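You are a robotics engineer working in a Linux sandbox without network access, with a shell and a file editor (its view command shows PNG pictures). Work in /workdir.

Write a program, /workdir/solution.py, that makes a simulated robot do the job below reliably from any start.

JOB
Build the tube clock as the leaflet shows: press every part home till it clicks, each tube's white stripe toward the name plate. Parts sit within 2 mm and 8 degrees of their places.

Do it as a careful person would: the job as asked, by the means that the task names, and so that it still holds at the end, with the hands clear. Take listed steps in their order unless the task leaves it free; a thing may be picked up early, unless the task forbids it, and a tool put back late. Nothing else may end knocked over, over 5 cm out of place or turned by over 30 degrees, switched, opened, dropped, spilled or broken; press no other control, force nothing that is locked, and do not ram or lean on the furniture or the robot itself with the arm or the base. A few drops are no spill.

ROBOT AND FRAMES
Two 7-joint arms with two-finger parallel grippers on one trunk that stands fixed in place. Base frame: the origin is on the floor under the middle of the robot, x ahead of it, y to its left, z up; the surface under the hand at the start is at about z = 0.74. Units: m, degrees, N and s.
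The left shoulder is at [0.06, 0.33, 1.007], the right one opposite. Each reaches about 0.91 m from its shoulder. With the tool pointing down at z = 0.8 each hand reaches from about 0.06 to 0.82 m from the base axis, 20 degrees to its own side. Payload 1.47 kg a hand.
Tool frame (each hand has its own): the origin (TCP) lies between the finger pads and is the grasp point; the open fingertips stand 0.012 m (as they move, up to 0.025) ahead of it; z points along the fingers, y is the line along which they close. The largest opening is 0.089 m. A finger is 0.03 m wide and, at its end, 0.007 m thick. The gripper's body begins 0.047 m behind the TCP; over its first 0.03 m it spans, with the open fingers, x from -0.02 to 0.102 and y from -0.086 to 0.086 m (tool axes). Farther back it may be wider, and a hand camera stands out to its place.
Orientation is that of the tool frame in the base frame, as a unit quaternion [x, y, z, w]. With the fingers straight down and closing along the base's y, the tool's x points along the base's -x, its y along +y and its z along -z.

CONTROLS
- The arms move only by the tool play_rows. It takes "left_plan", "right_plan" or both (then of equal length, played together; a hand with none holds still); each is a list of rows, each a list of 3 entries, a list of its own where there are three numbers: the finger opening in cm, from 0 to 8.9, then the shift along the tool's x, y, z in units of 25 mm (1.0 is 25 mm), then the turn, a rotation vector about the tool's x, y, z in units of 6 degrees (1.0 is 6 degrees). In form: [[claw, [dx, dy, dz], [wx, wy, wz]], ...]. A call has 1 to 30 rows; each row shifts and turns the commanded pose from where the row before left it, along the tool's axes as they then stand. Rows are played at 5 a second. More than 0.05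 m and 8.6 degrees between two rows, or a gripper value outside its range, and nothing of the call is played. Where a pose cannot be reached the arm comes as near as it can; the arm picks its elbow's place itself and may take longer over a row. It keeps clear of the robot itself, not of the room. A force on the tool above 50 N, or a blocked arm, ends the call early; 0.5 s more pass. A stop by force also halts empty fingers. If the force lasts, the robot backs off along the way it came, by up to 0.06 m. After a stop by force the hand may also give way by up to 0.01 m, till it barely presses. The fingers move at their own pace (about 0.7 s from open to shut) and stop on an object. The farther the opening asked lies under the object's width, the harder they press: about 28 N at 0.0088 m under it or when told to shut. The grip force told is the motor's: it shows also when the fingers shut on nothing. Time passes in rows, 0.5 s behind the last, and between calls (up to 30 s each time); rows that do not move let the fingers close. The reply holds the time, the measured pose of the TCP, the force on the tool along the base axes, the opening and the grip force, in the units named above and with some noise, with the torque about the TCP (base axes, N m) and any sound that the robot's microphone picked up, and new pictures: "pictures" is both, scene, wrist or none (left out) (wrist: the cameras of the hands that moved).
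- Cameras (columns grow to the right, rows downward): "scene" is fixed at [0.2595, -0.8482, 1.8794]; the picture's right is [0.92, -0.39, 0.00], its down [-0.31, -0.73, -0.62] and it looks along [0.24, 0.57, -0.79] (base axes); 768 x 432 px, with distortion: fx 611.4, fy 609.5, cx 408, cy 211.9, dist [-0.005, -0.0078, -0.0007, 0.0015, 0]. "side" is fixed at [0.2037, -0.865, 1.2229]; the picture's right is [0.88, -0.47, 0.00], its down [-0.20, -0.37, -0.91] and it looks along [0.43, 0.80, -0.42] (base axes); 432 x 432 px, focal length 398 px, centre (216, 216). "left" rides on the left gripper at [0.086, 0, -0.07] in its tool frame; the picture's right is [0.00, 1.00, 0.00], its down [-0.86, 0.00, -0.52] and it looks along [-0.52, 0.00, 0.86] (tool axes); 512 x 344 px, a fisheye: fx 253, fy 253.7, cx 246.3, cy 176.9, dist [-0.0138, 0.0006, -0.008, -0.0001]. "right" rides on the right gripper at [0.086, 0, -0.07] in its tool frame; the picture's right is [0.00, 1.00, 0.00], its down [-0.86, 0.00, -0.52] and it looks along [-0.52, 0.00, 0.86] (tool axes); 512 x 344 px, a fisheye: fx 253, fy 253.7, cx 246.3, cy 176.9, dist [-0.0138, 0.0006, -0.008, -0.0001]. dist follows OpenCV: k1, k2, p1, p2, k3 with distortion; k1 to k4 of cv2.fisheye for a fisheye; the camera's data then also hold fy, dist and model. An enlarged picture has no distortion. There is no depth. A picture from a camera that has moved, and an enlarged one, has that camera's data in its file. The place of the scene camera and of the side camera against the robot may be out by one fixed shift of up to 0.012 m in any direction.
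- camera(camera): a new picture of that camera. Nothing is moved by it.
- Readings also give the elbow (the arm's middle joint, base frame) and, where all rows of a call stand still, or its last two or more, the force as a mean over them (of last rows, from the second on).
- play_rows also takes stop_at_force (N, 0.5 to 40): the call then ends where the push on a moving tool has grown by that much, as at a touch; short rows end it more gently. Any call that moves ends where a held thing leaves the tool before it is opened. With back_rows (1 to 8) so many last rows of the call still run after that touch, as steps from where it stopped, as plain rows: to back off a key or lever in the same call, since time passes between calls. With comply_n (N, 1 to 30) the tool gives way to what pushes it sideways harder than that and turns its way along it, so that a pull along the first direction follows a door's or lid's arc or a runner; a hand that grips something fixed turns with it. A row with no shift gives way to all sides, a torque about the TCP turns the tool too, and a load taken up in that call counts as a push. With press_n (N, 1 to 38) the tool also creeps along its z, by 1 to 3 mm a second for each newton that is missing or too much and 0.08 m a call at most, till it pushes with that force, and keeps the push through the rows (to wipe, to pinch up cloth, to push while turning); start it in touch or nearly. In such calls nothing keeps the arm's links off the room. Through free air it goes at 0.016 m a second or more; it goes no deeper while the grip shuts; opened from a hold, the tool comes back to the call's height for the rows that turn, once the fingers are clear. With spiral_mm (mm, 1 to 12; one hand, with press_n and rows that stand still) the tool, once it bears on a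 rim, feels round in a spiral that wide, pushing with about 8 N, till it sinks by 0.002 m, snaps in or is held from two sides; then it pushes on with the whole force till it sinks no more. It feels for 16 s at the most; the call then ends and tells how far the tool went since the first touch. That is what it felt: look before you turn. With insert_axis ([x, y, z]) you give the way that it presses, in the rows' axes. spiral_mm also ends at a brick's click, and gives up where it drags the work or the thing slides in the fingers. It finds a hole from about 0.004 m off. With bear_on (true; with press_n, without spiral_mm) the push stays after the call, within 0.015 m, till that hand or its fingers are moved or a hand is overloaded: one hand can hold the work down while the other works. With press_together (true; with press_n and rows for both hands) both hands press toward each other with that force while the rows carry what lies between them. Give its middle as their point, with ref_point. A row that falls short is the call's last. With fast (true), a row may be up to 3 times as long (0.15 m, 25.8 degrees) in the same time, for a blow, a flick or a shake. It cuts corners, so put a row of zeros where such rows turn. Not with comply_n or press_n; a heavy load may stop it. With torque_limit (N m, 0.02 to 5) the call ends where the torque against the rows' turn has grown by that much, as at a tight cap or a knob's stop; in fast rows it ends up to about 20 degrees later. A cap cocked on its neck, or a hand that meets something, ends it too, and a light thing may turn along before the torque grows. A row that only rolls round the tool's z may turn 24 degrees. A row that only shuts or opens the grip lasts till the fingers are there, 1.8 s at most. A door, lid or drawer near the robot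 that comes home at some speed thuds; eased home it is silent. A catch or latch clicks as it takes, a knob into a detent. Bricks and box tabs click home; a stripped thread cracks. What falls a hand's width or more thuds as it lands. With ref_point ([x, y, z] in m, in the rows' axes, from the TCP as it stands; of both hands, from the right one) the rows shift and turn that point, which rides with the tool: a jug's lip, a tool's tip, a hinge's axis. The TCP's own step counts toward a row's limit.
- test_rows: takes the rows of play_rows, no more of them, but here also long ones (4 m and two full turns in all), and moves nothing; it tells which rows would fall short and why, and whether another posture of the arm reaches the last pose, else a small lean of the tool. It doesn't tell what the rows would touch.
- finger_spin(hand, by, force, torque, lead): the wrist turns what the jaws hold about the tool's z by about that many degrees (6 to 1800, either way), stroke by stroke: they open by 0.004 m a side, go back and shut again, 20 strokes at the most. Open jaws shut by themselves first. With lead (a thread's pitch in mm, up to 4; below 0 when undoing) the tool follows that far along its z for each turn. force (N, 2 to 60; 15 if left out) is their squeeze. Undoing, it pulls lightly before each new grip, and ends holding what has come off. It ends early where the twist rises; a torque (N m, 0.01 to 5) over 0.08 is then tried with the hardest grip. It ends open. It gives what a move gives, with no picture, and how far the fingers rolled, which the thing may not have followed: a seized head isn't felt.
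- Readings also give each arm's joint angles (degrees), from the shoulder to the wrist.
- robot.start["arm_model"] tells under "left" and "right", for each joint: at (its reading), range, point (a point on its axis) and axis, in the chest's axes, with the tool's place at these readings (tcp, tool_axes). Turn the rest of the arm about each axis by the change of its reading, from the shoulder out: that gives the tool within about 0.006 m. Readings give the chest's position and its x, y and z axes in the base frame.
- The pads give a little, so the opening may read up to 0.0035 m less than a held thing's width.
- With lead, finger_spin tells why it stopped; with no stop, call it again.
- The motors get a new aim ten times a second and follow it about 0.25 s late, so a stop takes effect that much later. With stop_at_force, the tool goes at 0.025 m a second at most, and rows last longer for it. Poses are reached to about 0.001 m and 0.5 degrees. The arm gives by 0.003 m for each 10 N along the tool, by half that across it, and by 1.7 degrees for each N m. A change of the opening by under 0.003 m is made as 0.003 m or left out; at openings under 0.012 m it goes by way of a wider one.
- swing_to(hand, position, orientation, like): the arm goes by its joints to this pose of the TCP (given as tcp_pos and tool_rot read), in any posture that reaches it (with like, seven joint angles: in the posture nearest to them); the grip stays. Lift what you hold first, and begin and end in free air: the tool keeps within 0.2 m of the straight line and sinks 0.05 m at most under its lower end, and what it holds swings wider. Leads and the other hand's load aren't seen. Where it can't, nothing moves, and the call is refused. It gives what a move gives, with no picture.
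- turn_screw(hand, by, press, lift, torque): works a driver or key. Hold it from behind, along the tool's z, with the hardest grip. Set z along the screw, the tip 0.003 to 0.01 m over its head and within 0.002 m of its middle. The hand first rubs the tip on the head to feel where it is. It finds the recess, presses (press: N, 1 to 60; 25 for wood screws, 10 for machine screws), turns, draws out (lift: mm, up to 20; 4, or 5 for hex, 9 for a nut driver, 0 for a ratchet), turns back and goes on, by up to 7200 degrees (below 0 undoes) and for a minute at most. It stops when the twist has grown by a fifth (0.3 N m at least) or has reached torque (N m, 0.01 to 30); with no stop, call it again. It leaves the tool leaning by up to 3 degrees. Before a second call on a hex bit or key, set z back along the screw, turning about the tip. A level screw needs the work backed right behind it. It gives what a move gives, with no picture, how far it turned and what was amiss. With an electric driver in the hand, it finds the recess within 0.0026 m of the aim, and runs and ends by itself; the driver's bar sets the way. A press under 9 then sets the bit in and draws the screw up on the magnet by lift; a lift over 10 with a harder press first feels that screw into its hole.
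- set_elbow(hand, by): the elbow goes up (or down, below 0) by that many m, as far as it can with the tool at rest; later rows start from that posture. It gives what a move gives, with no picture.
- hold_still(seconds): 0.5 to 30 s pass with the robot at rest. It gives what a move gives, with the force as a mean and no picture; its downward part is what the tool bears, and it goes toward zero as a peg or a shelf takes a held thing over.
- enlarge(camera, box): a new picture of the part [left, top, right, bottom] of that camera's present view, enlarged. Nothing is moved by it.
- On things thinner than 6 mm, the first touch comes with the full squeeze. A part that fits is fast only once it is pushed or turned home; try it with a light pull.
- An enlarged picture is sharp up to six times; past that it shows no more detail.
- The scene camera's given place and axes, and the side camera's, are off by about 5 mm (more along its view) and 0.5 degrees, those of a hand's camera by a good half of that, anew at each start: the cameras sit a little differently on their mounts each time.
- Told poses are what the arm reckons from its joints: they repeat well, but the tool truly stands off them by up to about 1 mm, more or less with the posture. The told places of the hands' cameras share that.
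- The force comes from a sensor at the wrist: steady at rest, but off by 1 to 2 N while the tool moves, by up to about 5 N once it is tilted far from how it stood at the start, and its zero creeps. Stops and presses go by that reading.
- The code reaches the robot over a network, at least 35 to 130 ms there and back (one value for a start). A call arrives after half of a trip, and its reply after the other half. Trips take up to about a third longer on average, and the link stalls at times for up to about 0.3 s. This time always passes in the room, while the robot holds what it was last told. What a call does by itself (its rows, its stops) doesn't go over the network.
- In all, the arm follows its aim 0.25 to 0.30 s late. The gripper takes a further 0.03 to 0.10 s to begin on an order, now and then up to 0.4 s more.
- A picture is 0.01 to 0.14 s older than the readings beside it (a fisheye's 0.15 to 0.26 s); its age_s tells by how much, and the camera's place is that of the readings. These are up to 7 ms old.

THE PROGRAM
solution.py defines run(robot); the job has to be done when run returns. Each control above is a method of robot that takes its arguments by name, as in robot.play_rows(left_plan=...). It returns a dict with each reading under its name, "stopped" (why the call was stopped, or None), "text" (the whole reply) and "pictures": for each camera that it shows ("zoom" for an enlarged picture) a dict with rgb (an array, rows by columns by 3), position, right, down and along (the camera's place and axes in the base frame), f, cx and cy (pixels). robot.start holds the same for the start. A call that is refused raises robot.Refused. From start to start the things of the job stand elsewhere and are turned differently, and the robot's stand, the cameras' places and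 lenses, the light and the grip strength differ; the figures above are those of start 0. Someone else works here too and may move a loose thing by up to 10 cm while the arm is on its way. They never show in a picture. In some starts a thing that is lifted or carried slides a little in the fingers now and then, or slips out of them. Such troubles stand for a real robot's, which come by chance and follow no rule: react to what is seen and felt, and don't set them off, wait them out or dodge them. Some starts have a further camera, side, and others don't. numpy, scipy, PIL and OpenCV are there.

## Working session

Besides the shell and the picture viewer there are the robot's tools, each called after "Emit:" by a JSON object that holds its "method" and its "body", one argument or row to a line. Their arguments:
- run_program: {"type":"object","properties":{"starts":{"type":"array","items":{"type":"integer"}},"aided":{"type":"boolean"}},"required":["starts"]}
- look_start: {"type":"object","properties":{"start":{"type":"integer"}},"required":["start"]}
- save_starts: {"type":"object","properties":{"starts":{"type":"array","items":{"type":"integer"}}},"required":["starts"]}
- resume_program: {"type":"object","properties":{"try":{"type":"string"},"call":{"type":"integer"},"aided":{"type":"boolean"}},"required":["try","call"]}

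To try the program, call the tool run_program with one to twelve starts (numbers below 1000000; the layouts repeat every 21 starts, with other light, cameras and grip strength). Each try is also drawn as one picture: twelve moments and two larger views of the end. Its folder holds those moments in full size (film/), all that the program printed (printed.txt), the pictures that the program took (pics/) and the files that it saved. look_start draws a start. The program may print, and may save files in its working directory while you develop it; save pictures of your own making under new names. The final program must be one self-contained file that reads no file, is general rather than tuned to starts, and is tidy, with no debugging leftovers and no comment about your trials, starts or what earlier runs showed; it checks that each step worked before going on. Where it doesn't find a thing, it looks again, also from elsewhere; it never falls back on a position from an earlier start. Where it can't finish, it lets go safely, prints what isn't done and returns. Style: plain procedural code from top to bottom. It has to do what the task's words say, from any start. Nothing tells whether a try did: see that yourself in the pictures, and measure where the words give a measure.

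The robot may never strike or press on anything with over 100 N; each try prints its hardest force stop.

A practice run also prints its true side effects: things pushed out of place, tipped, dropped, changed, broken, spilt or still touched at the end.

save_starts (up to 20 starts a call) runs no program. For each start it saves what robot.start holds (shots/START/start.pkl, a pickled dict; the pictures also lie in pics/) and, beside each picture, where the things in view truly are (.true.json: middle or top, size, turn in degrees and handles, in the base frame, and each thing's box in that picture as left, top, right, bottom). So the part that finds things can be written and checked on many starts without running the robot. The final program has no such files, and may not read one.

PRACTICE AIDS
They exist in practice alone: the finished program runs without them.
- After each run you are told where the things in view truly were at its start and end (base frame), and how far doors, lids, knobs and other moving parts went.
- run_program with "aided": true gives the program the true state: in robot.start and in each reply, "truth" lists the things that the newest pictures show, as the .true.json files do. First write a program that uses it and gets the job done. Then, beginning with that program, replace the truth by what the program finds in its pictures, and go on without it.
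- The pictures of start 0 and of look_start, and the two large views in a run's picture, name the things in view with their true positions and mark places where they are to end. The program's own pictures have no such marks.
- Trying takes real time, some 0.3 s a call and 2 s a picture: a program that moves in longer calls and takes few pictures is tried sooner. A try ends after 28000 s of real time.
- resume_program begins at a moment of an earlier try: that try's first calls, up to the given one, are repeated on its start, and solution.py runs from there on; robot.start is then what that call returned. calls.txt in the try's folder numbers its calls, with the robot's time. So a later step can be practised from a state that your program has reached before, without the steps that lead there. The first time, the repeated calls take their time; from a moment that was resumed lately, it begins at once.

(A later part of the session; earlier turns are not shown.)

```bash
cd /workdir; ls; ls dev | head -100; wc -l src/*; cat dev/build.sh
```

```text
__pycache__
dev
pics
runs
shots
solution.py
src
start0
v
a1.py
all.py
b1.py
build.sh
c1.py
col.pkl
col.py
dl.sh
drop.py
ds.py
e0.pkl
e30.py
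e31.py
e32.py
e33.py
e34.py
e35.py
e36.py
e37.py
e38.py
e39.py
e40.py
ed.py
embed.py
exp1.py
exp2.py
exp3.py
exp4.py
exp5.py
exp6.py
fits.pkl
g1.py
g2.py
g3.py
h1.py
h2.py
h3.py
h4.py
hold.py
i1.py
judge.py
k2.py
k3.py
k4.py
kin.py
lg.sh
lib0.py
log.py
m1.py
meas.py
mont.py
mounts.pkl
o1.py
o2.py
o3.py
o4.py
off.py
p1.py
p2.py
p2p.py
pairs.pkl
pairs.py
r1.py
s1.py
s2.py
s3.py
s4.py
skip.py
sq.py
src_023
src_024
src_027
src_030
state.py
sum.sh
sum2.sh
t1.py
t2.py
t3.py
t4.py
t5.py
t6.py
t7.py
t8.py
t9.py
v.py
w1.py
w2.py
w3.py
w4.py
x1.py
x2.py
y1.py
y2.py
y3.py
y4.py
y5.py
z1.py
z2.py
z3.py
   68 src/a_geom.py
   71 src/b_model.py
  170 src/c_vision.py
  223 src/d_find.py
  225 src/e_motion.py
  156 src/f_world.py
  252 src/g_plan.py
  366 src/h_job.py
 1531 total
#!/bin/bash
cd /workdir; cat src/[a-h]_*.py > solution.py; for f in "$@"; do cat dev/$f.py >> solution.py; done; python3 -c "import ast;ast.parse(open('/workdir/solution.py').read())" && python3 -m pyflakes solution.py 2>/dev/null | grep -v "redefinition"; wc -l solution.py
```

```bash
cd /workdir; cat src/a_geom.py src/b_model.py
```

```text
from functools import cache
from itertools import islice, product

import cv2
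import numpy as np
from scipy.ndimage import map_coordinates
from scipy.spatial import ConvexHull
from scipy.spatial.transform import Rotation

MM = 0.001
TABLE_Z = 0.74
HANDS = ("left", "right")
OTHER = {"left": "right", "right": "left"}
X, Y, Z = np.eye(3)
RANDOM = np.random.default_rng(0)


# ---------------------------------------------------------------- poses

def shift(x=0.0, y=0.0, z=0.0):
    """A pose (4 x 4) that only translates."""
    pose = np.eye(4)
    pose[:3, 3] = x, y, z
    return pose


def spin(axis, degrees):
    """A pose that only turns; the axis may carry a length of its own."""
    pose = np.eye(4)
    pose[:3, :3] = cv2.Rodrigues(np.radians(degrees) * np.asarray(axis, float))[0]
    return pose


def turned_about(point, yaw):
    """A turn about the upright through a point."""
    return shift(*point) @ spin(Z, yaw) @ shift(*-point)


def inverse(pose):
    return np.linalg.inv(pose)


def place(pose, points):
    return np.asarray(points) @ pose[:3, :3].T + pose[:3, 3]


def turn_vector(pose):
    """The turn of a pose as a rotation vector in degrees."""
    return np.degrees(Rotation.from_matrix(pose[:3, :3]).as_rotvec())


def heading(vector):
    return np.degrees(np.arctan2(vector[1], vector[0]))


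def wrap(degrees):
    return (degrees + 180) % 360 - 180


def tilt_of(pose):
    return np.degrees(np.arccos(np.clip(pose[2, 2], -1, 1)))


def apart(a, b):
    """The level distance between two poses."""
    return np.hypot(*(a[:2, 3] - b[:2, 3]))


# ---------------------------------------------------------------- shapes
# A thing is a list of convex solids (colour, corners, traced), lowest first, given in mm
# from the middle of its foot. The outlines of the traced solids serve for measuring.

def block(colour, x, y, z0, z1, half_x, half_y, traced=False):
    corners = [[x + a * half_x, y + b * half_y, z] for z in {z0, z1} for a in (-1, 1) for b in (-1, 1)]
    return colour, np.array(corners) * MM, traced


def lathe(colour, x, y, profile, traced=False):
    """A round solid from its (height, radius) pairs."""
    angles = np.arange(32) * np.pi / 16
    corners = [[x + r * np.cos(a), y + r * np.sin(a), z] for z, r in profile for a in angles]
    return colour, np.array(corners) * MM, traced


def board(colour, length):
    return [block("black", 0, -9, 0, 6, length / 2 - 3, 1.3), block("black", 0, 9, 0, 6, length / 2 - 6, 1.3),
            block(colour, 0, 0, 6, 7.6, length / 2, 11.5), block(colour, 0, 0, 7.6, 7.6, length / 2, 11.5, True)]


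MODULES = {"timer": (-10, 28, "red"), "logic": (-54, 44, "blue"),
           "buzzer": (66, 20, "yellow"), "power": (30, 36, "green")}
TUBE_XS = (-101, -71, -15, 15, 71, 101)
LAMP_XS = (-43, 43)
KNOB_XS = (-108, 108)

SHAPES = {
    "timer": board("red", 28) + [
        block("silver", 10.5, 2, 7.6, 10.8, 1.2, 3.8), lathe("black", -2, 1.8, [(7.6, 9), (13.6, 9)]),
        lathe("black", -2, 1.8, [(13.6, 8.3), (15.6, 8.3)]), lathe("silver", -2, 1.8, [(15.6, 7.9)], True)],
    "logic": board("blue", 44) + [
        block("black", 13, 1.5, 7.6, 9.6, 5, 4.5), block("silver", -7, 1.6, 7.6, 15.6, 12, 8.5),
        block("silver", -7, 1.6, 15.5, 15.5, 11.6, 8.1, True)],
    "buzzer": board("yellow", 20) + [
        lathe("black", 0, 2, [(7.6, 8), (16.5, 8), (17.3, 7.2)], True), lathe("silver", 0, 2, [(17.3, 1.4)], True)],
    "power": board("green", 36) + [
        lathe("navy", 10, 2, [(7.6, 4.4), (18.3, 4.4)], True), block("yellow", -6, 1.5, 7.6, 18.1, 8.3, 8.2, True),
        block("black", -6, 1.5, 18.5, 18.5, 2.8, 8.3)],
    "hood": [block("smoke", 0, 0, 0, 26.3, 84.3, 20, True)],
    "knob": [lathe("gold", 0, 0, [(0, 10.45)], True), lathe("gold", 0, 0, [(0, 11), (15, 11)]),
             lathe("gold", 0, 0, [(15, 10.45)], True)],
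    "lamp": [lathe("brass", 0, 0, [(0, 2.3), (7, 2.3)]), lathe("black", 0, 0, [(6.8, 5.45), (25.3, 5.45)], True),
             lathe("orange", 0, 0, [(25.3, 4), (38.7, 4), (40.7, 3.46), (42.2, 2), (42.7, 0.5)], True)],
    "tube": [lathe("black", 0, 0, [(0, 6), (7.5, 6)]), lathe("black", 0, 0, [(7.6, 10.9), (16.3, 10.9)], True),
             lathe("glass", 0, 0, [(17, 9.3), (54, 9.3), (59, 5)]), lathe("beige", 0, 0, [(49, 7.6)], True)],
    "plinth": [block("brown", 0, 0, 0, 22, 129.5, 57), block("black", 0, 0, 23.6, 23.6, 124, 51.5)]
    + [block(colour, x, 27, 23.6, 23.6, length / 2 + 1, 14) for x, length, colour in MODULES.values()]
    + [block("white", x, y, 29.8, 29.8, length / 2 - short, 3.06, True)
       for x, length, _ in MODULES.values() for y, short in ((18, 1.28), (36, 4.28))]
    + [lathe("white", x, -26, [(30.2, 12 if x in TUBE_XS else 6)], True) for x in TUBE_XS + LAMP_XS],
}


def tip_reach(gap):
    """How far the fingertips stand ahead of the TCP at an opening."""
    return np.sqrt(0.055 ** 2 - ((gap - 0.019) / 2) ** 2) - 0.0296


def hand_solids(gap):
    """The gripper in its tool frame: both fingers with their knuckles, then palm, wrist and cameras."""
    half, tip = gap / 2 / MM, tip_reach(gap) / MM
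    solids = []
    for side in (-1, 1):
        solids += [block("hand", 0, side * (half + 3.5), tip - 12, tip, 15, 3.5),
                   block("hand", 0, side * (half + 7), tip - 47, tip - 12, 15.5, 7),
                   block("hand", 0, side * (34 + 0.7 * half), -70, tip - 47, 13, 24)]
    return solids + [block("hand", 0, 0, -90, -47, 24, 52), block("hand", 0, 0, -260, -90, 42, 50),
                     block("hand", 88, 0, -100, -60, 18, 15), block("hand", -48, 0, -125, -80, 14, 17)]
```

```bash
cd /workdir; cat src/c_vision.py src/d_find.py
```

```text
# ---------------------------------------------------------------- pictures

def project(picture, points):
    """The pixels at which points of the base frame show."""
    local = place(inverse(picture["pose"]), points)
    x, y, z = local[..., 0], local[..., 1], local[..., 2]
    if picture.get("model") == "fisheye":
        radius = np.maximum(np.hypot(x, y), 1e-9)
        angle = np.arctan2(radius, z)
        scale = angle * np.polyval(np.r_[picture["dist"][::-1], 1], angle ** 2) / radius
    else:
        scale = 1 / np.maximum(z, 1e-3)
    return np.stack([picture["cx"] + picture["f"] * x * scale,
                     picture["cy"] + picture.get("fy", picture["f"]) * y * scale], -1)


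def camera_pose(picture):
    pose = shift(*picture["position"])
    pose[:3, :3] = np.array([picture["right"], picture["down"], picture["along"]]).T
    return pose


def remount(picture, correction):
    """The picture with its camera set right on its mount."""
    mount = picture["mount"] @ correction
    return dict(picture, mount=mount, pose=mount @ inverse(picture["mount"]) @ picture["pose"])


def draw_solids(picture, solids, pose, size):
    """A map of which solid (counted from 1) shows at each pixel."""
    labels = np.zeros(size, np.uint8)
    from_below = (picture["pose"] - pose)[:3, 3] @ pose[:3, 2] < 0
    for number, (_, corners, _) in sorted(enumerate(solids, 1), reverse=bool(from_below)):
        hull = cv2.convexHull(project(picture, place(pose, corners)).astype(np.float32))
        cv2.fillConvexPoly(labels, np.round(hull * 16).astype(np.int32), number, shift=4)
    return labels


def outline(picture, corners, pose):
    """Points along a solid's outline as the camera sees it, with their outward directions."""
    pixels = project(picture, place(pose, corners))
    order = cv2.convexHull(pixels.astype(np.float32), returnPoints=False).ravel()
    ring = np.r_[order, order[0]]
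    run = np.r_[0, np.cumsum(np.linalg.norm(np.diff(corners[ring], axis=0), axis=1))]
    steps = np.linspace(0, run[-1], int(np.clip(run[-1] / (2 * MM), 16, 80)), endpoint=False) + 0.3 * MM
    points = np.stack([np.interp(steps, run, corners[ring, k]) for k in range(3)], 1)
    along = np.diff(pixels[ring], axis=0)[np.searchsorted(run, steps).clip(1, len(order)) - 1]
    return points, along[:, ::-1] * [1, -1] / np.maximum(np.linalg.norm(along, axis=1), 1e-9)[:, None]


def sample(image, pixels, order=1):
    """An image's values at pixels; 0 outside it."""
    return map_coordinates(image, [pixels[..., 1], pixels[..., 0]], order=order)


def trace_edges(picture, solids, pose, reach):
    """Find a thing's outlines within reach (m) of where the pose puts them.

    Gives the model's points, the pixels found for them, the outward directions, the pixels
    per metre and the edges' contrast."""
    labels = draw_solids(picture, solids, pose, picture["free"].shape)
    found = [(np.zeros((0, 3)), np.zeros((0, 2)), np.zeros((0, 2)), np.zeros(0), np.zeros(0))]
    for number, (colour, corners, traced) in enumerate(solids, 1):
        if not traced:
            continue
        points, normals = outline(picture, corners, pose)
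        pixels = project(picture, place(pose, points))
        scale = picture["f"] / np.linalg.norm(place(pose, corners.mean(0)) - picture["pose"][:3, 3])
        steps = np.arange(-1, 1.001, 0.5 / max(2.5, round(reach * scale))) * max(2.5, round(reach * scale))
        lines = pixels[:, None] + steps[:, None] * normals[:, None]
        seen = (sample(labels, pixels - 2 * normals, 0) == number) & (sample(labels, pixels + 2 * normals, 0) < number)
        seen &= sample(picture["free"], lines, 0).all(1)
        if not seen.any():
            continue
        points, normals, pixels, lines = points[seen], normals[seen], pixels[seen], lines[seen]
        across = normals[:, None, ::-1] * [1.5, -1.5]
        profiles = np.stack([sum(sample(layer, lines + k * across) for k in (-1, 0, 1)) / 3
                             for layer in picture["layers"]], -1)
        rim = np.stack([sample(layer, pixels - max(3, reach * scale / 2) * normals) for layer in picture["layers"]], -1)
        unlike = np.linalg.norm(profiles - (255 if colour == "white" else np.median(rim, 0)), axis=-1)
        rise = unlike[:, 2:] - unlike[:, :-2]
        rows, peak = np.arange(len(rise)), rise[:, 1:-1].argmax(1) + 1
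        before, top, after = (rise[rows, peak + k] for k in (-1, 0, 1))
        offset = steps[peak + 1] + 0.25 * (before - after) / np.minimum(before - 2 * top + after, -1e-6)
        contrast = top * (top >= before) * (top >= after)
        found.append((points, pixels + offset[:, None] * normals, normals, np.full(len(points), scale), contrast))
    return [np.concatenate(column) for column in zip(*found)]


def nudge(values):
    """A small motion from three shifts (mm) and three turns (degrees)."""
    return shift(*np.asarray(values[:3]) * MM) @ spin(values[3:6], 1)


def fit_pose(pictures, solids, pose, slack, reach=3.0, mount_slack=1e-3):
    """Refine a pose by a thing's outlines.

    slack tells how far it may be off in its own axes (three times mm, three times degrees).
    Gives the pose, the share of the outline that agrees and the correction of the camera."""
    slack = np.r_[np.maximum(slack, 1e-3), np.ones(6) * mount_slack]
    values, share = np.zeros(12), 0.0

    def corrected(values):
        return pose @ nudge(values[:6] * slack[:6]), [remount(p, nudge(values[6:] * slack[6:])) for p in pictures]

    def misses(values):
        now, views = corrected(values)
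        return np.concatenate([((project(view, place(now, points)) - pixels) * normals).sum(1) / scale / MM
                               for view, (points, pixels, normals, scale, _) in zip(views, edges)])

    for step in reach, max(0.6 * reach, 0.8), max(0.3 * reach, 0.8), 0.8, 0.6:
        now, views = corrected(values)
        edges = [trace_edges(view, solids, now, step * MM) for view in views]
        weight = np.clip((np.concatenate([edge[4] for edge in edges]) - 1) / 3, 0, 1)
        if weight.sum() < 8:
            return pose, 0.0, np.eye(4)
        miss = misses(values)
        slopes = np.stack([(misses(values + 0.01 * unit) - miss) / 0.01 for unit in np.eye(12)], 1)
        change = np.zeros(12)
        for width in np.geomspace(step, 0.25 * step, 8):
            trust = weight / (1 + ((miss + slopes @ change) / width) ** 2) ** 2 / (3 * width) ** 2
            change = -np.linalg.solve(slopes.T * trust @ slopes + np.eye(12), slopes.T * trust @ miss + values)
        values = values + change
        share = np.mean((np.abs(miss + slopes @ change) < 0.35) & (weight > 0.3))
    return corrected(values)[0], share, nudge(values[6:] * slack[6:])


def edge_map(picture):
    """Each pixel's edge as a complex number: its size tells how clear it is, its angle is twice its direction."""
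    smooth = [cv2.GaussianBlur(np.sqrt(layer), (0, 0), 1) for layer in picture["layers"]]
    slopes = [np.dstack(np.gradient(layer)) @ [1j, 1] for layer in smooth]
    energy = cv2.GaussianBlur(np.sum(np.abs(slopes) ** 2, 0), (0, 0), 4)
    return np.sum(np.square(slopes), 0) / (energy + 15 * np.median(energy) + 1e-6)


def learn_marks(picture, solids, pose):
    """The edges that an enlarged picture shows on a thing: their places in its frame and their directions."""
    edges, camera = edge_map(picture), inverse(pose) @ picture["pose"]
    rows, columns = np.nonzero((np.abs(edges) > 0.6) & (picture["free"] > 0))
    rays = np.stack([columns - picture["cx"], rows - picture["cy"], 0 * rows + picture["f"]], 1) @ camera[:3, :3].T
    rays /= np.linalg.norm(rays, axis=1)[:, None]
    depth = np.full(len(rays), np.inf)
    for colour, corners, _ in solids:
        faces = ConvexHull(np.r_[corners, corners - 0.2 * MM * Z]).equations
        slant = rays @ faces[:, :3].T
        crossing = (0.5 * MM - faces @ camera[:, 3]) / slant
        enter, leave = np.where(slant < 0, crossing, 0).max(1), np.where(slant > 0, crossing, 1).min(1)
        # What shows through glass is not part of the thing, and of the smoked hood only the rim is.
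        hit = (enter < leave) & (leave - enter < {"glass": 0, "smoke": 4 * MM}.get(colour, 1))
        depth[hit] = np.minimum(depth, enter + 0.6 * MM)[hit]
    kept = np.nonzero(depth < np.inf)[0]
    kept = kept[::len(kept) // 700 + 1]
    return camera[:3, 3] + depth[kept, None] * rays[kept], np.angle(edges[rows[kept], columns[kept]])


def follow_marks(picture, points, angles, frame, spread):
    """How marks have moved in a frame, as for nudge; spread tells what to expect. Also gives how clear they are."""
    edges, middle, scatter = edge_map(picture), np.zeros(6), np.diag(np.square(spread))
    for blur in 5, 4, 3, 2, 1.5, 1, 1, 1, 0.7, 0.7, 0.7, 0.7:
        tries = RANDOM.multivariate_normal(middle, scatter, 500)
        turns = Rotation.from_rotvec(np.radians(tries[:, 3:])).as_matrix()
        moved = points @ turns.transpose(0, 2, 1) + tries[:, None, :3] * MM
        pixels = project(picture, place(frame, moved)).astype(np.float32)
        scores = sum(cv2.remap(cv2.GaussianBlur(part, (0, 0), blur), pixels, None, cv2.INTER_LINEAR) @ wave / len(wave)
                     for part, wave in ((edges.real, np.cos(angles)), (edges.imag, np.sin(angles))))
        best = tries[np.argsort(0.003 * abs(scores.max()) * np.square(tries / spread).sum(1) - scores)[:40]]
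        middle, scatter = best.mean(0), 1.5 * np.cov(best.T)
    return middle, scores.max()


# ---------------------------------------------------------------- finding things

# Red over green, blue over green and brightness, as logarithms against the table: middle and spread.
COLOURS = {
    "table": ((0, 0, 0), (0.035, 0.03, 0.25)), "wood": ((0.5, -0.58, 0.2), (0.05, 0.07, 0.2)),
    "black": ((0.16, -0.1, -0.95), (0.12, 0.1, 0.33)), "brown": ((0.42, -0.26, -0.48), (0.1, 0.09, 0.22)),
    "red": ((1, -0.22, -0.7), (0.33, 0.08, 0.4)), "blue": ((-0.08, 0.27, -0.55), (0.18, 0.13, 0.25)),
    "yellow": ((0.42, -0.95, 0), (0.08, 0.38, 0.3)), "green": ((-0.3, -0.55, -0.42), (0.27, 0.16, 0.22)),
    "brass": ((0.46, -0.9, 0.1), (0.05, 0.14, 0.35)), "shade": ((0.25, -0.45, -0.45), (0.14, 0.2, 0.25)),
    "orange": ((0.8, -0.6, -0.4), (0.15, 0.22, 0.28)), "navy": ((0.13, 0.03, -0.86), (0.1, 0.18, 0.3)),
    "silver": ((0.27, -0.22, 0.45), (0.05, 0.05, 0.4)), "white": ((0.28, -0.24, 0.25), (0.05, 0.05, 0.5)),
    "beige": ((0.28, -0.25, 0.1), (0.05, 0.05, 0.22)), "smoke": ((0.23, -0.14, -0.17), (0.04, 0.04, 0.15)),
    "glass": ((0.14, -0.09, -0.21), (0.09, 0.08, 0.3)), "gleam": ((0.29, -0.62, 0.6), (0.05, 0.1, 0.2)),
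}
# Two more layers of evidence follow these: for brass in any light, and for the table or a wooden rack.
LAYER = {colour: number for number, colour in enumerate([*COLOURS, "gold", "ground"])}

# The colours that give a thing away, each with the height (mm) at which it shows on an upright thing.
# The first shows however the thing lies.
KEYS = {"timer": {"red": 8}, "logic": {"blue": 8, "silver": 15}, "buzzer": {"yellow": 8, "black": 16},
        "power": {"green": 8, "yellow": 17}, "hood": {"smoke": 26}, "knob": {"brass": 14},
        "lamp": {"orange": 34}, "tube": {"black": 12, "beige": 50}, "plinth": {"black": 24}}
ROUND = ("knob", "lamp", "tube")
# The turns by which a thing may have tipped over, each with how far (mm) it is then off the table.
TIPS = {"lamp": [(90 * Y, 0), (45 * Y, 7)], "tube": [(88 * Y, 0)], "knob": [(90 * Y, 0)],
        "hood": [(90 * X, 0), (180 * X, 0)],
        **dict.fromkeys(MODULES, [(180 * X, 0), (110 * X, 0), (-110 * X, 0), (105 * Y, 0), (-105 * Y, 0)])}

# Maps of the table have a value for each of these points.
CELL = 2 * MM
GRID = np.dstack(np.meshgrid(np.arange(0.25, 1.05, CELL), np.arange(-0.75, 0.8, CELL), [TABLE_Z], indexing="ij"))
FLAT = np.zeros(GRID.shape[:2], np.float32)


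def cell_of(points):
    """Row and column of points in the maps of the table."""
    cells = np.round((np.asarray(points)[..., :2] - GRID[0, 0, :2]) / CELL).astype(int)
    return tuple(np.moveaxis(cells.clip(0, np.array(GRID.shape[:2]) - 1), -1, 0))


def table_colour(layers):
    """The colour of a picture's bluish part, which is the table wherever that is in view."""
    red, _, blue = layers
    bluish = blue >= min(1.25, np.quantile(blue / (red + 2), 0.9)) * (red + 2)
    return np.array([np.median(layer[bluish]) + 1 for layer in layers])


def weigh_colours(picture, thinning=1):
    """The picture, with every so many pixels kept, and how strongly each speaks for each colour."""
    picture = dict(picture, **{key: picture[key] / thinning for key in ("f", "fy", "cx", "cy") if key in picture})
    picture["free"] = picture["free"][::thinning, ::thinning]
    picture["layers"] = [layer[::thinning, ::thinning] for layer in picture["layers"]]
    logs = [np.log(layer / float(level) + 0.1) for layer, level in zip(picture["layers"], picture["table"])]
    features = logs[0] - logs[1], logs[2] - logs[1], logs[1]
    density = np.stack([(1 + sum(((feature - m) / s) ** 2 for feature, m, s in zip(features, middle, spread)) / 6) ** -4
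                        / float(np.prod(spread)) for middle, spread in COLOURS.values()])
    others = density[1:].mean(0) + 2
    evidence = np.log(density / (0.5 * density[0] + others)).clip(-1.5, 1.5)
    evidence[0] = np.log(density[0] / others).clip(-2, 0.7)
    gold = evidence[[LAYER["brass"], LAYER["shade"], LAYER["gleam"]]].max(0)
    ground = np.maximum(evidence[0], evidence[LAYER["wood"]].clip(-2, 0.4))
    return dict(picture, evidence=(np.r_[evidence, [gold, ground]] * picture["free"]).astype(np.float16), relief=FLAT)


def table_map(pictures, colour, height):
    """How strongly the pictures speak for a colour at a height (mm) over each cell of the table."""
    total, weight = -0.3, 0.3
    for picture in pictures:
        pixels = np.array([project(picture, row + np.outer(relief + height * MM, Z))
                           for row, relief in zip(GRID, picture["relief"])], np.float32)
        evidence, free = (cv2.remap(layer.astype(np.float32), pixels, None, cv2.INTER_LINEAR)
                          for layer in (picture["evidence"][LAYER[colour]], picture["free"]))
        nearness = (0.4 / np.linalg.norm(GRID - picture["pose"][:3, 3], axis=-1)) ** 2
        total, weight = total + nearness * evidence, weight + nearness * free
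    return total / weight


def corners_of(solids, pose):
    return place(pose, np.concatenate([corners for _, corners, _ in solids]))


def middle_of(solids, pose):
    corners = corners_of(solids, np.eye(4))
    return place(pose, (corners.min(0) + corners.max(0)) / 2)


def lowest(solids, pose):
    return corners_of(solids, pose)[:, 2].min()


def resting(solids, turn, spot):
    """The pose of a thing that is turned so and rests with its middle over the spot."""
    x, y, _ = spot - middle_of(solids, turn)
    return shift(x, y, spot[2] - lowest(solids, turn)) @ turn


def agreement(pictures, solids, pose, shifts):
    """For each shift of the pose, how well the thing's colours and the bare ground round it match the pictures."""
    middle, total, weight = middle_of(solids, pose), 0, 1e-9
    layers = np.array([LAYER["ground"]] + [LAYER[colour] for colour, _, _ in solids])
    for picture in pictures:
        scale = picture["f"] / np.linalg.norm(middle - picture["pose"][:3, 3])
        rim = int(3 * MM * scale + 1.5)
        pixels = project(picture, corners_of(solids, pose))
        corner, size = pixels.min(0).astype(int) - rim, np.ptp(pixels, axis=0).astype(int) + 2 * rim + 2
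        labels = draw_solids(dict(picture, cx=picture["cx"] - corner[0], cy=picture["cy"] - corner[1]),
                             solids, pose, size[::-1])
        rows, columns = np.nonzero(cv2.dilate(labels, np.ones((2 * rim + 1,) * 2, np.uint8)))
        chosen = np.linspace(0, len(rows) - 1, min(len(rows), 250 + 50 * len(solids))).astype(int)
        rows, columns = rows[chosen], columns[chosen]
        moves = np.round(project(picture, middle + shifts) - project(picture, middle)).astype(int) + corner
        at = tuple((moves[:, k, None] + index).clip(0, limit - 1)
                   for k, index, limit in zip((1, 0), (rows, columns), picture["free"].shape))
        labels = labels[rows, columns]
        share = np.where(labels > 0, 1 / max(1, np.sum(labels > 0)), 0.5 / max(1, np.sum(labels == 0)))
        seen = picture["free"][at] @ (share * (labels > 0))
        total = total + scale * (seen * (picture["evidence"][(layers[labels],) + at] @ share) - 0.1 * (1 - seen))
        weight = weight + scale * (0.9 * seen + 0.1)
    return total / weight


def rank(pictures, solids, poses, radius):
    """Each pose shifted, within a radius, to where it matches the pictures best; with its score, the best first."""
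    steps = np.linspace(-radius, radius, 2 * int(min(radius / (1.5 * MM), 6)) + 1)
    shifts = np.stack(np.meshgrid(steps, steps, [0]), -1).reshape(-1, 3)
    found = []
    for pose in poses:
        scores = agreement(pictures, solids, pose, shifts) - (0.15 if tilt_of(pose) > 5 else 0)
        found.append((scores.max(), shift(*shifts[scores.argmax()]) @ pose))
    return sorted(found, key=lambda entry: -entry[0])


def match(pictures, solids, poses, radius):
    """The best score and pose of a thing that is within a radius, and a few degrees of yaw, of one of the poses."""
    score, pose = rank(pictures, solids, poses, radius)[0]
    for yaw_step in 4, 1.5:
        radius = max(radius / 3, 1.6 * MM)
        poses = [turned_about(middle_of(solids, pose), k * yaw_step) @ pose for k in (0, -1, 1, -2, 2)]
        score, pose = rank(pictures, solids, poses, radius)[0]
    return score, pose


def match_freely(pictures, solids, pose):
    """Like match, for a thing that may lie askew on something else. It takes pictures from two sides."""
    ray = middle_of(solids, pose) - pictures[-1]["pose"][:3, 3]
    turn, shifts, best = np.eye(4), np.outer(np.linspace(-0.06, 0.06, 61), ray / np.linalg.norm(ray)), -np.inf
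    for spread in np.geomspace(1, 0.15, 150):
        scores = np.mean([agreement([picture], solids, turn @ pose, shifts) for picture in pictures], 0)
        if scores.max() > best:
            best, pose = scores.max(), shift(*shifts[scores.argmax()]) @ turn @ pose
        middle = middle_of(solids, pose)
        turn = shift(*middle) @ spin(RANDOM.normal(size=3), 15 * spread) @ shift(*-middle)
        shifts = RANDOM.normal(size=(60, 3)) * 3 * MM * spread
    return best, shift(z=max(0, TABLE_Z - lowest(solids, pose))) @ pose


def ways_to_rest(kind, spot, fallen):
    """The poses in which a thing may be found at a spot: upright and, if asked for, fallen over."""
    return [shift(z=height * MM) @ resting(SHAPES[kind], spin(Z, yaw) @ spin(tip, 1), spot)
            for tip, height in [(0 * Y, 0)] + (TIPS[kind] if fallen else [])
            for yaw in ([0] if kind in ROUND and tip[1] % 180 == 0 else range(0, 360, 15))]


def candidates(pictures, kind, allowed, count):
    """The places at which a kind's colours show best, with bare ground round them."""
    sizes = np.ptp(corners_of(SHAPES[kind], np.eye(4)), axis=0)
    upright = np.mean([table_map(pictures, colour, height) for colour, height in KEYS[kind].items()], 0)
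    fallen, bare = table_map(pictures, next(iter(KEYS[kind])), 8), 0.6 * table_map(pictures, "ground", 8)
    blur = 0.25 * sizes[:2].min() / CELL
    strength = np.max([cv2.GaussianBlur(colours - bare, (0, 0), blur)
                       + cv2.GaussianBlur(1.7 * bare - colours, (0, 0), 5 * blur) for colours in (upright, fallen)], 0)
    strength[~allowed] = -np.inf
    spots = []
    for _ in range(count):
        cell = np.unravel_index(strength.argmax(), strength.shape)
        spots.append(GRID[cell] + pictures[0]["relief"][cell] * Z)
        strength[np.linalg.norm((GRID - spots[-1])[..., :2], axis=-1) < max(0.5 * sizes.max(), 0.025)] = -np.inf
    return spots


def best_views(pictures, spot):
    """The three nearest pictures that show a spot."""
    seeing = [picture for picture in pictures if sample(picture["free"], project(picture, spot[None]), 0)[0]]
    return sorted(seeing, key=lambda picture: np.linalg.norm(picture["pose"][:3, 3] - spot))[:3]


def search(pictures, kind, solids, allowed, count, fallen=False):
    """The likeliest poses of things of a kind, each with its score, the best first."""
    radius = {"plinth": 0.06, "hood": 0.05}.get(kind, 0.015)
    found = [match(best_views(pictures, spot), solids, ways_to_rest(kind, spot, fallen), radius)
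             for spot in candidates(pictures, kind, allowed, count) if best_views(pictures, spot)]
    return sorted(found, key=lambda entry: -entry[0])


def stripe_heading(picture, pose):
    """Which way a standing tube's white stripe faces, or None if the picture does not show it."""
    angles = heading(picture["pose"][:3, 3] - pose[:3, 3]) + np.arange(-84, 85)
    ring = 11 * MM * np.stack([np.cos(np.radians(angles)), np.sin(np.radians(angles)), 0 * angles], 1)
    pixels = project(picture, pose[:3, 3] + ring[:, None] + np.outer(np.arange(10, 14.1, 0.5) * MM, Z))
    light = np.median(np.log(sample(np.min(picture["layers"], 0), pixels) + 8), 1)
    sums = np.convolve(light, np.ones(8) / 8, "valid")
    contrast = np.minimum(sums[12:-20], sums[20:-12]) - np.maximum(sums[:-32], sums[32:])
    if contrast.max() < 0.5:
        return None
    near = np.abs(np.arange(len(light)) - contrast.argmax() - 19.5) < 16
    whiteness = (light[near] - light[near].min()) / np.ptp(light[near])
    return np.average(angles[near], weights=np.clip(whiteness - 0.35, 0, 0.3))


def knob_by_bore(pictures, pose):
    """A knob's pose, end for end as the dark bore in its foot tells, judged by the end that shows best."""
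    ends = pose, pose @ shift(z=0.015) @ spin(Y, 180)

    def facing(view):
        camera = place(inverse(ends[view[1]]), view[0]["pose"][:3, 3])
        return -camera[2] / np.linalg.norm(camera)

    picture, end = max(product(pictures, (0, 1)), key=facing)
    middle, ring = (np.median(sample(picture["layers"][1], project(picture, place(ends[end], circle))))
                    for _, circle, _ in (lathe("gold", 0, 0, [(0, radius)]) for radius in (1.5, 7)))
    return ends[end if middle < 0.75 * ring else 1 - end]
```

```bash
cd /workdir; cat src/e_motion.py src/f_world.py
```

```text
# ---------------------------------------------------------------- arms

ARMS = {}
SIDE = {"left": 1, "right": -1}
SWING_Z = 0.95
SWING_RADIUS = 0.64
WRIST = -0.22 * Z
WRIST_UNDERSIDE = 0.045 * np.array(list(product((-1, 0, 1), (-1, 0, 1), [-1])))


class Setback(Exception):
    """A step did not work and has to be tried afresh."""


def take_readings(reply):
    """Keep the newest readings of both arms, and whether the part in a hand was heard to click."""
    for hand, arm in ARMS.items():
        if arm["load"] and "snap" in str(reply.get("heard")):
            arm["load"]["clicked"] = True
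        if hand + "_tcp_pos" in reply:
            arm["tool"] = shift(*reply[hand + "_tcp_pos"])
            arm["tool"][:3, :3] = Rotation.from_quat(reply[hand + "_tool_rot"]).as_matrix()
            arm["gap"] = reply[hand + "_finger_gap"]
            arm["joints"] = np.array(reply[hand + "_joint angles"])
    return reply


def learn_arms(start):
    for hand in HANDS:
        model, chest = start["arm_model"][hand], np.array(start["chest position"])
        rest = shift(*(chest + model["tcp"]))
        rest[:3, :3] = Rotation.from_matrix(np.array(model["tool_axes"]).T).as_matrix()
        axes = np.array(model["axis"])
        ARMS[hand] = {"at": np.array(model["at"]), "range": np.array(model["range"]), "rest": rest,
                      "points": chest + model["point"], "axes": axes / np.linalg.norm(axes, axis=1)[:, None],
                      "opening": start[hand + "_finger_gap"], "lens": start["pictures"][hand], "fix": np.eye(4),
                      "load": None, "parked": False}
    take_readings(start)
    for arm in ARMS.values():
        arm["mount"] = inverse(arm["tool"]) @ camera_pose(arm["lens"])
        arm["aim"] = arm["tool"]


def nearest_hand(point):
    return min(HANDS, key=lambda hand: np.linalg.norm(point - ARMS[hand]["points"][0]))


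def arm_chain(hand, joints):
    """The tool's pose and each joint's point and axis at these joint angles."""
    arm, moved, points, axes = ARMS[hand], np.eye(4), [], []
    for point, axis, angle in zip(arm["points"], arm["axes"], joints - arm["at"]):
        points.append(place(moved, point))
        axes.append(moved[:3, :3] @ axis)
        link = spin(axis, angle)
        link[:3, 3] = point - link[:3, :3] @ point
        moved = moved @ link
    return moved @ arm["rest"], np.array(points), np.array(axes)


def joints_for(hand, tool):
    """Joint angles of the elbow-up posture for a tool pose, or None if it is out of easy reach."""
    arm = ARMS[hand]
    wrist = place(tool, -0.25 * Z) - arm["points"][0]
    joints = np.array([heading(wrist) * arm["axes"][0, 2], 20, 0, 90, 0, 70, 0])
    now, _, axes = arm_chain(hand, joints)
    joints[6] = heading([now[:3, 0] @ tool[:3, 0], np.cross(now[:3, 0], tool[:3, 0]) @ axes[6]])
    low, high = arm["range"][:, 0] + 10, arm["range"][:, 1] - 10
    ease = np.array([1, 1, 0.35, 1, 0.6, 1, 1])
    for _ in range(25):
        now, points, axes = arm_chain(hand, joints)
        miss = np.r_[tool[:3, 3] - now[:3, 3], 0.25 * cv2.Rodrigues(tool[:3, :3] @ now[:3, :3].T)[0].ravel()]
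        if np.linalg.norm(miss) < 0.3 * MM:
            joints[6] = wrap(joints[6])
            return joints if np.all((low < joints) & (joints < high)) else None
        jacobian = np.vstack([np.cross(axes, now[:3, 3] - points).T, 0.25 * axes.T]) * ease
        change = np.degrees(jacobian.T @ np.linalg.solve(jacobian @ jacobian.T + 2e-4 * np.eye(6), miss)) * ease
        joints = joints + change * min(1, 25 / np.abs(change).max())
    return None


def tool_down(yaw, lean=0.0):
    """The tool pointing down with its camera toward yaw, leaning so that the camera rises."""
    return spin(Z, yaw) @ spin(Y, -lean) @ spin(X, 180)


def raised(pose, height):
    return shift(z=height) @ pose


def drawn_in(hand, tool, point, radius):
    """A tool pose moved level toward the shoulder till a point of its frame is within a radius of it."""
    outward = (place(tool, point) - ARMS[hand]["points"][0])[:2]
    return shift(*outward * min(0, radius / np.linalg.norm(outward) - 1)) @ tool


def overhead(hand, tool):
    """The pose over a tool pose from which the arm swings clear of everything."""
    return drawn_in(hand, raised(tool, max(0, SWING_Z - tool[2, 3])), np.zeros(3), SWING_RADIUS)


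def check_load(hand):
    arm = ARMS[hand]
    if arm["load"] and not arm["load"]["clicked"] and arm["gap"] < arm["load"]["width"] - 3.5 * MM:
        raise Setback(f"the {arm['load']['kind']} slipped")


def play(robot, hand, poses, **options):
    """Lead the tool through poses, one a row. Unless the options ask for one, a stop is a setback."""
    arm, rows = ARMS[hand], []
    for pose in poses:
        step, arm["aim"] = inverse(arm["aim"]) @ pose, pose
        rows.append([arm["opening"] * 100, (step[:3, 3] / 0.025).tolist(), (turn_vector(step) / 6).tolist()])
    for first in range(0, len(rows), 30):
        reply = take_readings(robot.play_rows(**{hand + "_plan": rows[first:first + 30]}, **options))
        if reply["stopped"]:
            break
    short = np.linalg.norm(arm["aim"][:3, 3] - arm["tool"][:3, 3])
    if reply["stopped"] or short > 5 * MM or "press_n" in options:
        arm["aim"] = arm["tool"]
    check_load(hand)
    if not options and (reply["stopped"] or short > 12 * MM):
        raise Setback(f"the {hand} arm was held up: {reply['stopped'] or 'it fell short'}")
    return reply


def stay(robot, hand, rows, **options):
    return play(robot, hand, [ARMS[hand]["aim"]] * rows, **options)


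def move_straight(robot, hand, goal, pace=0.035, **options):
    """Move the tool along a line, by pace (m) a row."""
    start = ARMS[hand]["aim"]
    way, turn = goal[:3, 3] - start[:3, 3], turn_vector(inverse(start) @ goal)
    count = int(max(np.linalg.norm(way) / pace, np.linalg.norm(turn) / 8)) + 1
    poses = [shift(*way * k / count) @ start @ spin(turn, k / count) for k in range(1, count + 1)]
    return play(robot, hand, poses, **options)


def set_opening(robot, hand, opening):
    ARMS[hand]["opening"] = float(np.clip(opening, 0, 0.089))
    return stay(robot, hand, 2)


def joint_path(hand, goal):
    """Poses on a straight line to a goal, along which the tool turns as the joints would turn it."""
    arm, joints, path = ARMS[hand], joints_for(hand, goal), []
    if joints is None:
        raise Setback("a pose is out of reach")
    way, turning = (goal - arm["aim"])[:3, 3], joints - arm["joints"]
    for share in np.linspace(0, 1, int(max(np.linalg.norm(way) / 0.03, np.abs(turning).sum() / 7)) + 2):
        path.append(arm_chain(hand, arm["joints"] + share * turning)[0])
        path[-1][:3, 3] = arm["aim"][:3, 3] + share * way
    return path


def swing(robot, hand, goal):
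    """Take the tool to a pose in free air, by way of the poses overhead."""
    arm, over = ARMS[hand], overhead(hand, goal)
    if not np.allclose(overhead(hand, arm["aim"]), arm["aim"], atol=2 * MM):
        move_straight(robot, hand, overhead(hand, arm["aim"]))
    path = joint_path(hand, over)
    try:
        reply = take_readings(robot.swing_to(
            hand=hand, position=over[:3, 3].tolist(), orientation=Rotation.from_matrix(over[:3, :3]).as_quat().tolist(),
            like=joints_for(hand, over).tolist()))
    except robot.Refused:
        reply = play(robot, hand, path + [over])
    arm["aim"] = arm["tool"] if reply["stopped"] else over
    check_load(hand)
    if reply["stopped"]:
        raise Setback(f"the {hand} arm was held up: {reply['stopped']}")
    if not np.allclose(over, goal):
        move_straight(robot, hand, goal)


def park(robot, hand):
    if not ARMS[hand]["parked"]:
        swing(robot, hand, shift(0.28, 0.5 * SIDE[hand], 1.03) @ tool_down(35 * SIDE[hand]))
        ARMS[hand]["parked"] = True


def travel(robot, hand, goal):
    """Swing one arm to a pose, with the other out of its way."""
    park(robot, OTHER[hand])
    ARMS[hand]["parked"] = False
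    swing(robot, hand, goal)


def prepare(hand, picture):
    """Add to a hand camera's picture its pose, smoothed layers, the table's colour and where the hand hides nothing."""
    arm, wide = ARMS[hand], picture.get("model") == "fisheye"
    mount = arm["tool"] @ arm["mount"]
    picture = remount(dict(picture, pose=camera_pose(dict(picture, position=mount[:3, 3])), mount=mount), arm["fix"])
    free = draw_solids(picture, hand_solids(arm["gap"])[:7], arm["tool"], picture["rgb"].shape[:2]) == 0
    if wide:
        rows, columns = np.indices(free.shape)
        free &= np.hypot(columns - picture["cx"], rows - picture["cy"]) < picture["f"]
    picture["free"] = cv2.erode(free.astype(np.uint8), np.ones((15, 15), np.uint8), borderValue=0)
    picture["layers"] = cv2.split(cv2.GaussianBlur(picture["rgb"].astype(np.float32), (0, 0), 0.8))
    # A close-up may show no table at all; then the colour that this camera saw last still holds.
    colour = table_colour(picture["layers"])
    if wide or np.ptp(np.log(colour / arm["table"])) < 0.15:
        arm["table"] = colour
    return dict(picture, table=arm["table"])


def wide_view(robot, hand):
    take_readings(robot.hold_still(seconds=0.5))
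    return prepare(hand, robot.camera(camera=hand)["pictures"][hand])


def close_up(robot, hand, points, margin=0.012):
    """An enlarged picture around points of the base frame."""
    arm = ARMS[hand]
    take_readings(robot.hold_still(seconds=0.5))
    lens = dict(arm["lens"], pose=arm["tool"] @ arm["mount"])
    pixels = project(lens, points)
    distance = np.linalg.norm(np.mean(points, 0) - lens["pose"][:3, 3])
    size = np.array(lens["rgb"].shape[1::-1])
    half = np.clip(np.ptp(pixels, axis=0).max() / 2 + margin * lens["f"] / distance, 43, 150)
    middle = np.clip((pixels.min(0) + pixels.max(0)) / 2, half, size - half)
    box = np.r_[middle - half, middle + half].astype(int).tolist()
    return prepare(hand, robot.enlarge(camera=hand, box=box)["pictures"]["zoom"])


# ---------------------------------------------------------------- what is where

WORLD = {"plinth": None, "measured": False, "seated": [], "setbacks": 0}
# Where the TCP goes to look over the table (ahead, to its own side), and how far the tool leans there.
VIEWS = ((0.4, 0.45, 45), (0.68, 0.42, 35), (0.66, 0.12, 35), (0.41, 0.08, 45))
WORK_AREA = (np.abs(GRID[..., 0] - 0.64) < 0.32) & (np.abs(GRID[..., 1]) < 0.7)
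# Scores of a wide view above which a tall part is taken to stand there.
LIKELY = {"hood": 0.2, "lamp": -0.7, "tube": -0.1}


def untraced(solids, pose):
    return [(colour, place(pose, corners), False) for colour, corners, _ in solids]


def assembly():
    """The plinth with the parts that sit on it, as one thing."""
    return SHAPES["plinth"] + [solid for kind, seat in WORLD["seated"] for solid in untraced(SHAPES[kind], seat)]


def widened(heights, margin):
    return cv2.dilate(heights, cv2.getStructuringElement(cv2.MORPH_ELLIPSE, (2 * round(margin / CELL) + 1,) * 2))


def footprint(solids, pose, margin):
    """A map of a thing's heights over the table, widened by a margin."""
    heights = FLAT.copy()
    for _, corners, _ in sorted(untraced(solids, pose), key=lambda solid: solid[1][:, 2].max()):
        hull = cv2.convexHull(np.stack(cell_of(corners)[::-1], 1).astype(np.int32))
        cv2.fillConvexPoly(heights, hull, corners[:, 2].max() - TABLE_Z)
    return widened(heights, margin)


def relief():
    """A map of the heights of the plinth and what sits on it."""
    return footprint(assembly(), WORLD["plinth"], 0)


def discount_plinth(picture):
    """Let the colours that belong on the plinth count as bare ground in a weighed picture."""
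    labels = draw_solids(picture, assembly(), WORLD["plinth"], picture["free"].shape)
    rows, columns = np.nonzero(labels)
    evidence, layers = picture["evidence"], np.array([LAYER[colour] for colour, _, _ in assembly()])
    expected = evidence[layers[labels[rows, columns] - 1], rows, columns]
    evidence[:, rows, columns] = (evidence[:, rows, columns] - 1.3 * expected.clip(0)).clip(-1.5)
    evidence[LAYER["table"], rows, columns] = evidence[LAYER["ground"], rows, columns] = expected.clip(max=0.4)
    return dict(picture, relief=relief())


def map_heights(pictures):
    """How high things stand on the table: racks and small things by a rule of thumb, large ones as steep slopes."""
    bare = table_map(pictures, "table", 8)
    bare[footprint(SHAPES["plinth"], WORLD["plinth"], 0.014) > 0] = 1
    covered = (bare < -1.1).astype(np.uint8)
    large = cv2.morphologyEx(covered, cv2.MORPH_OPEN, np.ones((35, 35), np.uint8))
    wood = (table_map(pictures, "wood", 15) > 0).astype(np.uint8)
    wood = cv2.morphologyEx(wood, cv2.MORPH_OPEN, np.ones((4, 4), np.uint8))
    wood = cv2.morphologyEx(wood, cv2.MORPH_CLOSE, np.ones((9, 9), np.uint8))
    WORLD["fixed"] = np.maximum(0.015 * wood, 0.02 * large + 2.5 * CELL * cv2.distanceTransform(large, cv2.DIST_L2, 3))
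    WORLD["loose"] = np.maximum(0.02 * covered * (1 - widened(wood, 0.006)), 0.0005 * (bare < -0.5))


def note_part(kind, pose):
    WORLD["loose"] = np.maximum(WORLD["loose"], footprint(SHAPES[kind], pose, 0.002))


def forget_part(kind, pose):
    """Take a part out of the map of obstacles, and its place out of the lists of finds."""
    under = footprint(SHAPES[kind], pose, 0.006)
    blobs = cv2.connectedComponents((WORLD["loose"] > 0).astype(np.uint8))[1]
    WORLD["loose"][np.isin(blobs, blobs[under > 0]) & (widened(under, 0.014) > 0)] = 0
    spot = middle_of(SHAPES[kind], pose)
    for other, finds in WORLD["finds"].items():
        finds[:] = [(score, find) for score, find in finds
                    if np.hypot(*(middle_of(SHAPES[other], find) - spot)[:2]) > (0.05 if other == "hood" else 0.015)]


def fit_plinth(picture, solids, plinth, slack):
    """The plinth's pose in a picture, fitted from further and further off till it agrees; and the share that does."""
    best = plinth, 0
    for x, y in sorted(product((0, -4, 4, -8, 8, -12, 12), repeat=2), key=np.linalg.norm):
        if best[1] < 0.7:
            fit = fit_pose([picture], solids, plinth @ shift(x * MM, y * MM), slack)[:2]
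            best = max(best, fit, key=lambda entry: entry[1])
    return best


def fit_mount(pictures, plinth):
    """From views of the plinth: its pose, the share of its outline that agrees and the correction of the camera."""
    rings = [(colour, corners, traced and len(corners) > 4) for colour, corners, traced in assembly()]
    seen = [fit_plinth(picture, rings, plinth, [4, 4, 4, 0, 0, 2])[0] for picture in pictures]
    plinth = shift(*np.mean(seen, 0)[:2, 3], TABLE_Z) @ spin(Z, heading(np.mean(seen, 0)[:3, 0]))
    offsets = [(plinth - pose)[:3, 3] @ picture["mount"][:3, :3] for pose, picture in zip(seen, pictures)]
    fix = shift(*np.mean(offsets, 0))
    for solids, reach in (rings, 3), (assembly(), 1):
        views = [remount(picture, fix) for picture in pictures]
        plinth, share, more = fit_pose(views, solids, plinth, [3, 3, 0, 0, 0, 2], reach, [2, 2, 3, 0.3, 0.3, 0.3])
        fix = fix @ more
    return plinth, share, fix


def calibrate(robot, hand):
    """Measure the plinth from three sides, and from this how the hand's camera sits on its mount."""
    arm, plinth, pictures = ARMS[hand], WORLD["plinth"], []
    outward = heading(plinth[:3, 3] - arm["points"][0]) + (0, 25, -25)[WORLD["setbacks"] % 3]
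    for side, along in (-120, 0.03), (0, -0.03), (120, 0):
        tool = shift(*place(plinth, [along, 0, 0.15 + along])) @ tool_down(outward + side)
        travel(robot, hand, shift(*overhead(hand, tool)[:2, 3] - tool[:2, 3]) @ tool)
        pictures.append(close_up(robot, hand, corners_of(SHAPES["plinth"], plinth), 0))
    plinth, share, fix = fit_mount(pictures, plinth)
    if share < 0.35:
        raise Setback("the plinth could not be measured")
    WORLD["plinth"], arm["fix"] = plinth, arm["fix"] @ fix


def find_plinth(robot, pictures):
    """Find the plinth in wide views, and measure it unless it stands where it stood."""
    score, plinth = search(pictures, "plinth", assembly(), WORK_AREA, 2)[0]
    if WORLD["measured"]:
        known = WORLD["plinth"]
        if score < rank(best_views(pictures, known[:3, 3]), assembly(), [known], 0.008)[0][0] + 0.08:
            return
    if score < -0.4:
        raise Setback("the plinth is not to be seen")
    WORLD.update(plinth=plinth, measured=False)
    for hand in HANDS[::-1]:
        calibrate(robot, hand)
    WORLD["measured"] = True


def survey(robot, kinds):
    """Look over the table with both hands for the plinth, the parts still needed and what is in the way.

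    After repeated setbacks the views are taken from other places."""
    pictures, aslant = [], (0, 0, 1, -1)[WORLD["setbacks"] % 4]
    for hand in HANDS:
        set_opening(robot, hand, 0.089)
        for ahead, aside, lean in VIEWS:
            position = shift(ahead, (aside + 0.07 * aslant) * SIDE[hand], 1.03)
            travel(robot, hand, position @ tool_down(-15 * aslant * SIDE[hand], lean))
            pictures.append(weigh_colours(wide_view(robot, hand)))
    find_plinth(robot, pictures)
    map_heights(pictures)
    pictures = [discount_plinth(picture) for picture in pictures]
    # After a setback any part may have fallen over, onto the plinth or against something large.
    troubled, off_plinth = WORLD["setbacks"] > 0, footprint(SHAPES["plinth"], WORLD["plinth"], 0.004) == 0
    in_the_open = off_plinth & (widened(WORLD["fixed"].astype(np.float32), 0.014) < 0.03)
    allowed = WORK_AREA & (WORLD["fixed"] < 0.03) & (in_the_open | troubled)
    WORLD["finds"] = {
        kind: search(pictures, kind, SHAPES[kind], allowed, kinds.count(kind) + 5, troubled or kind == "lamp")
        for kind in dict.fromkeys(kinds)}
    for kind, least in LIKELY.items():
        for score, pose in WORLD["finds"].get(kind, [])[:kinds.count(kind)]:
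            if score > least:
                note_part(kind, pose)
```

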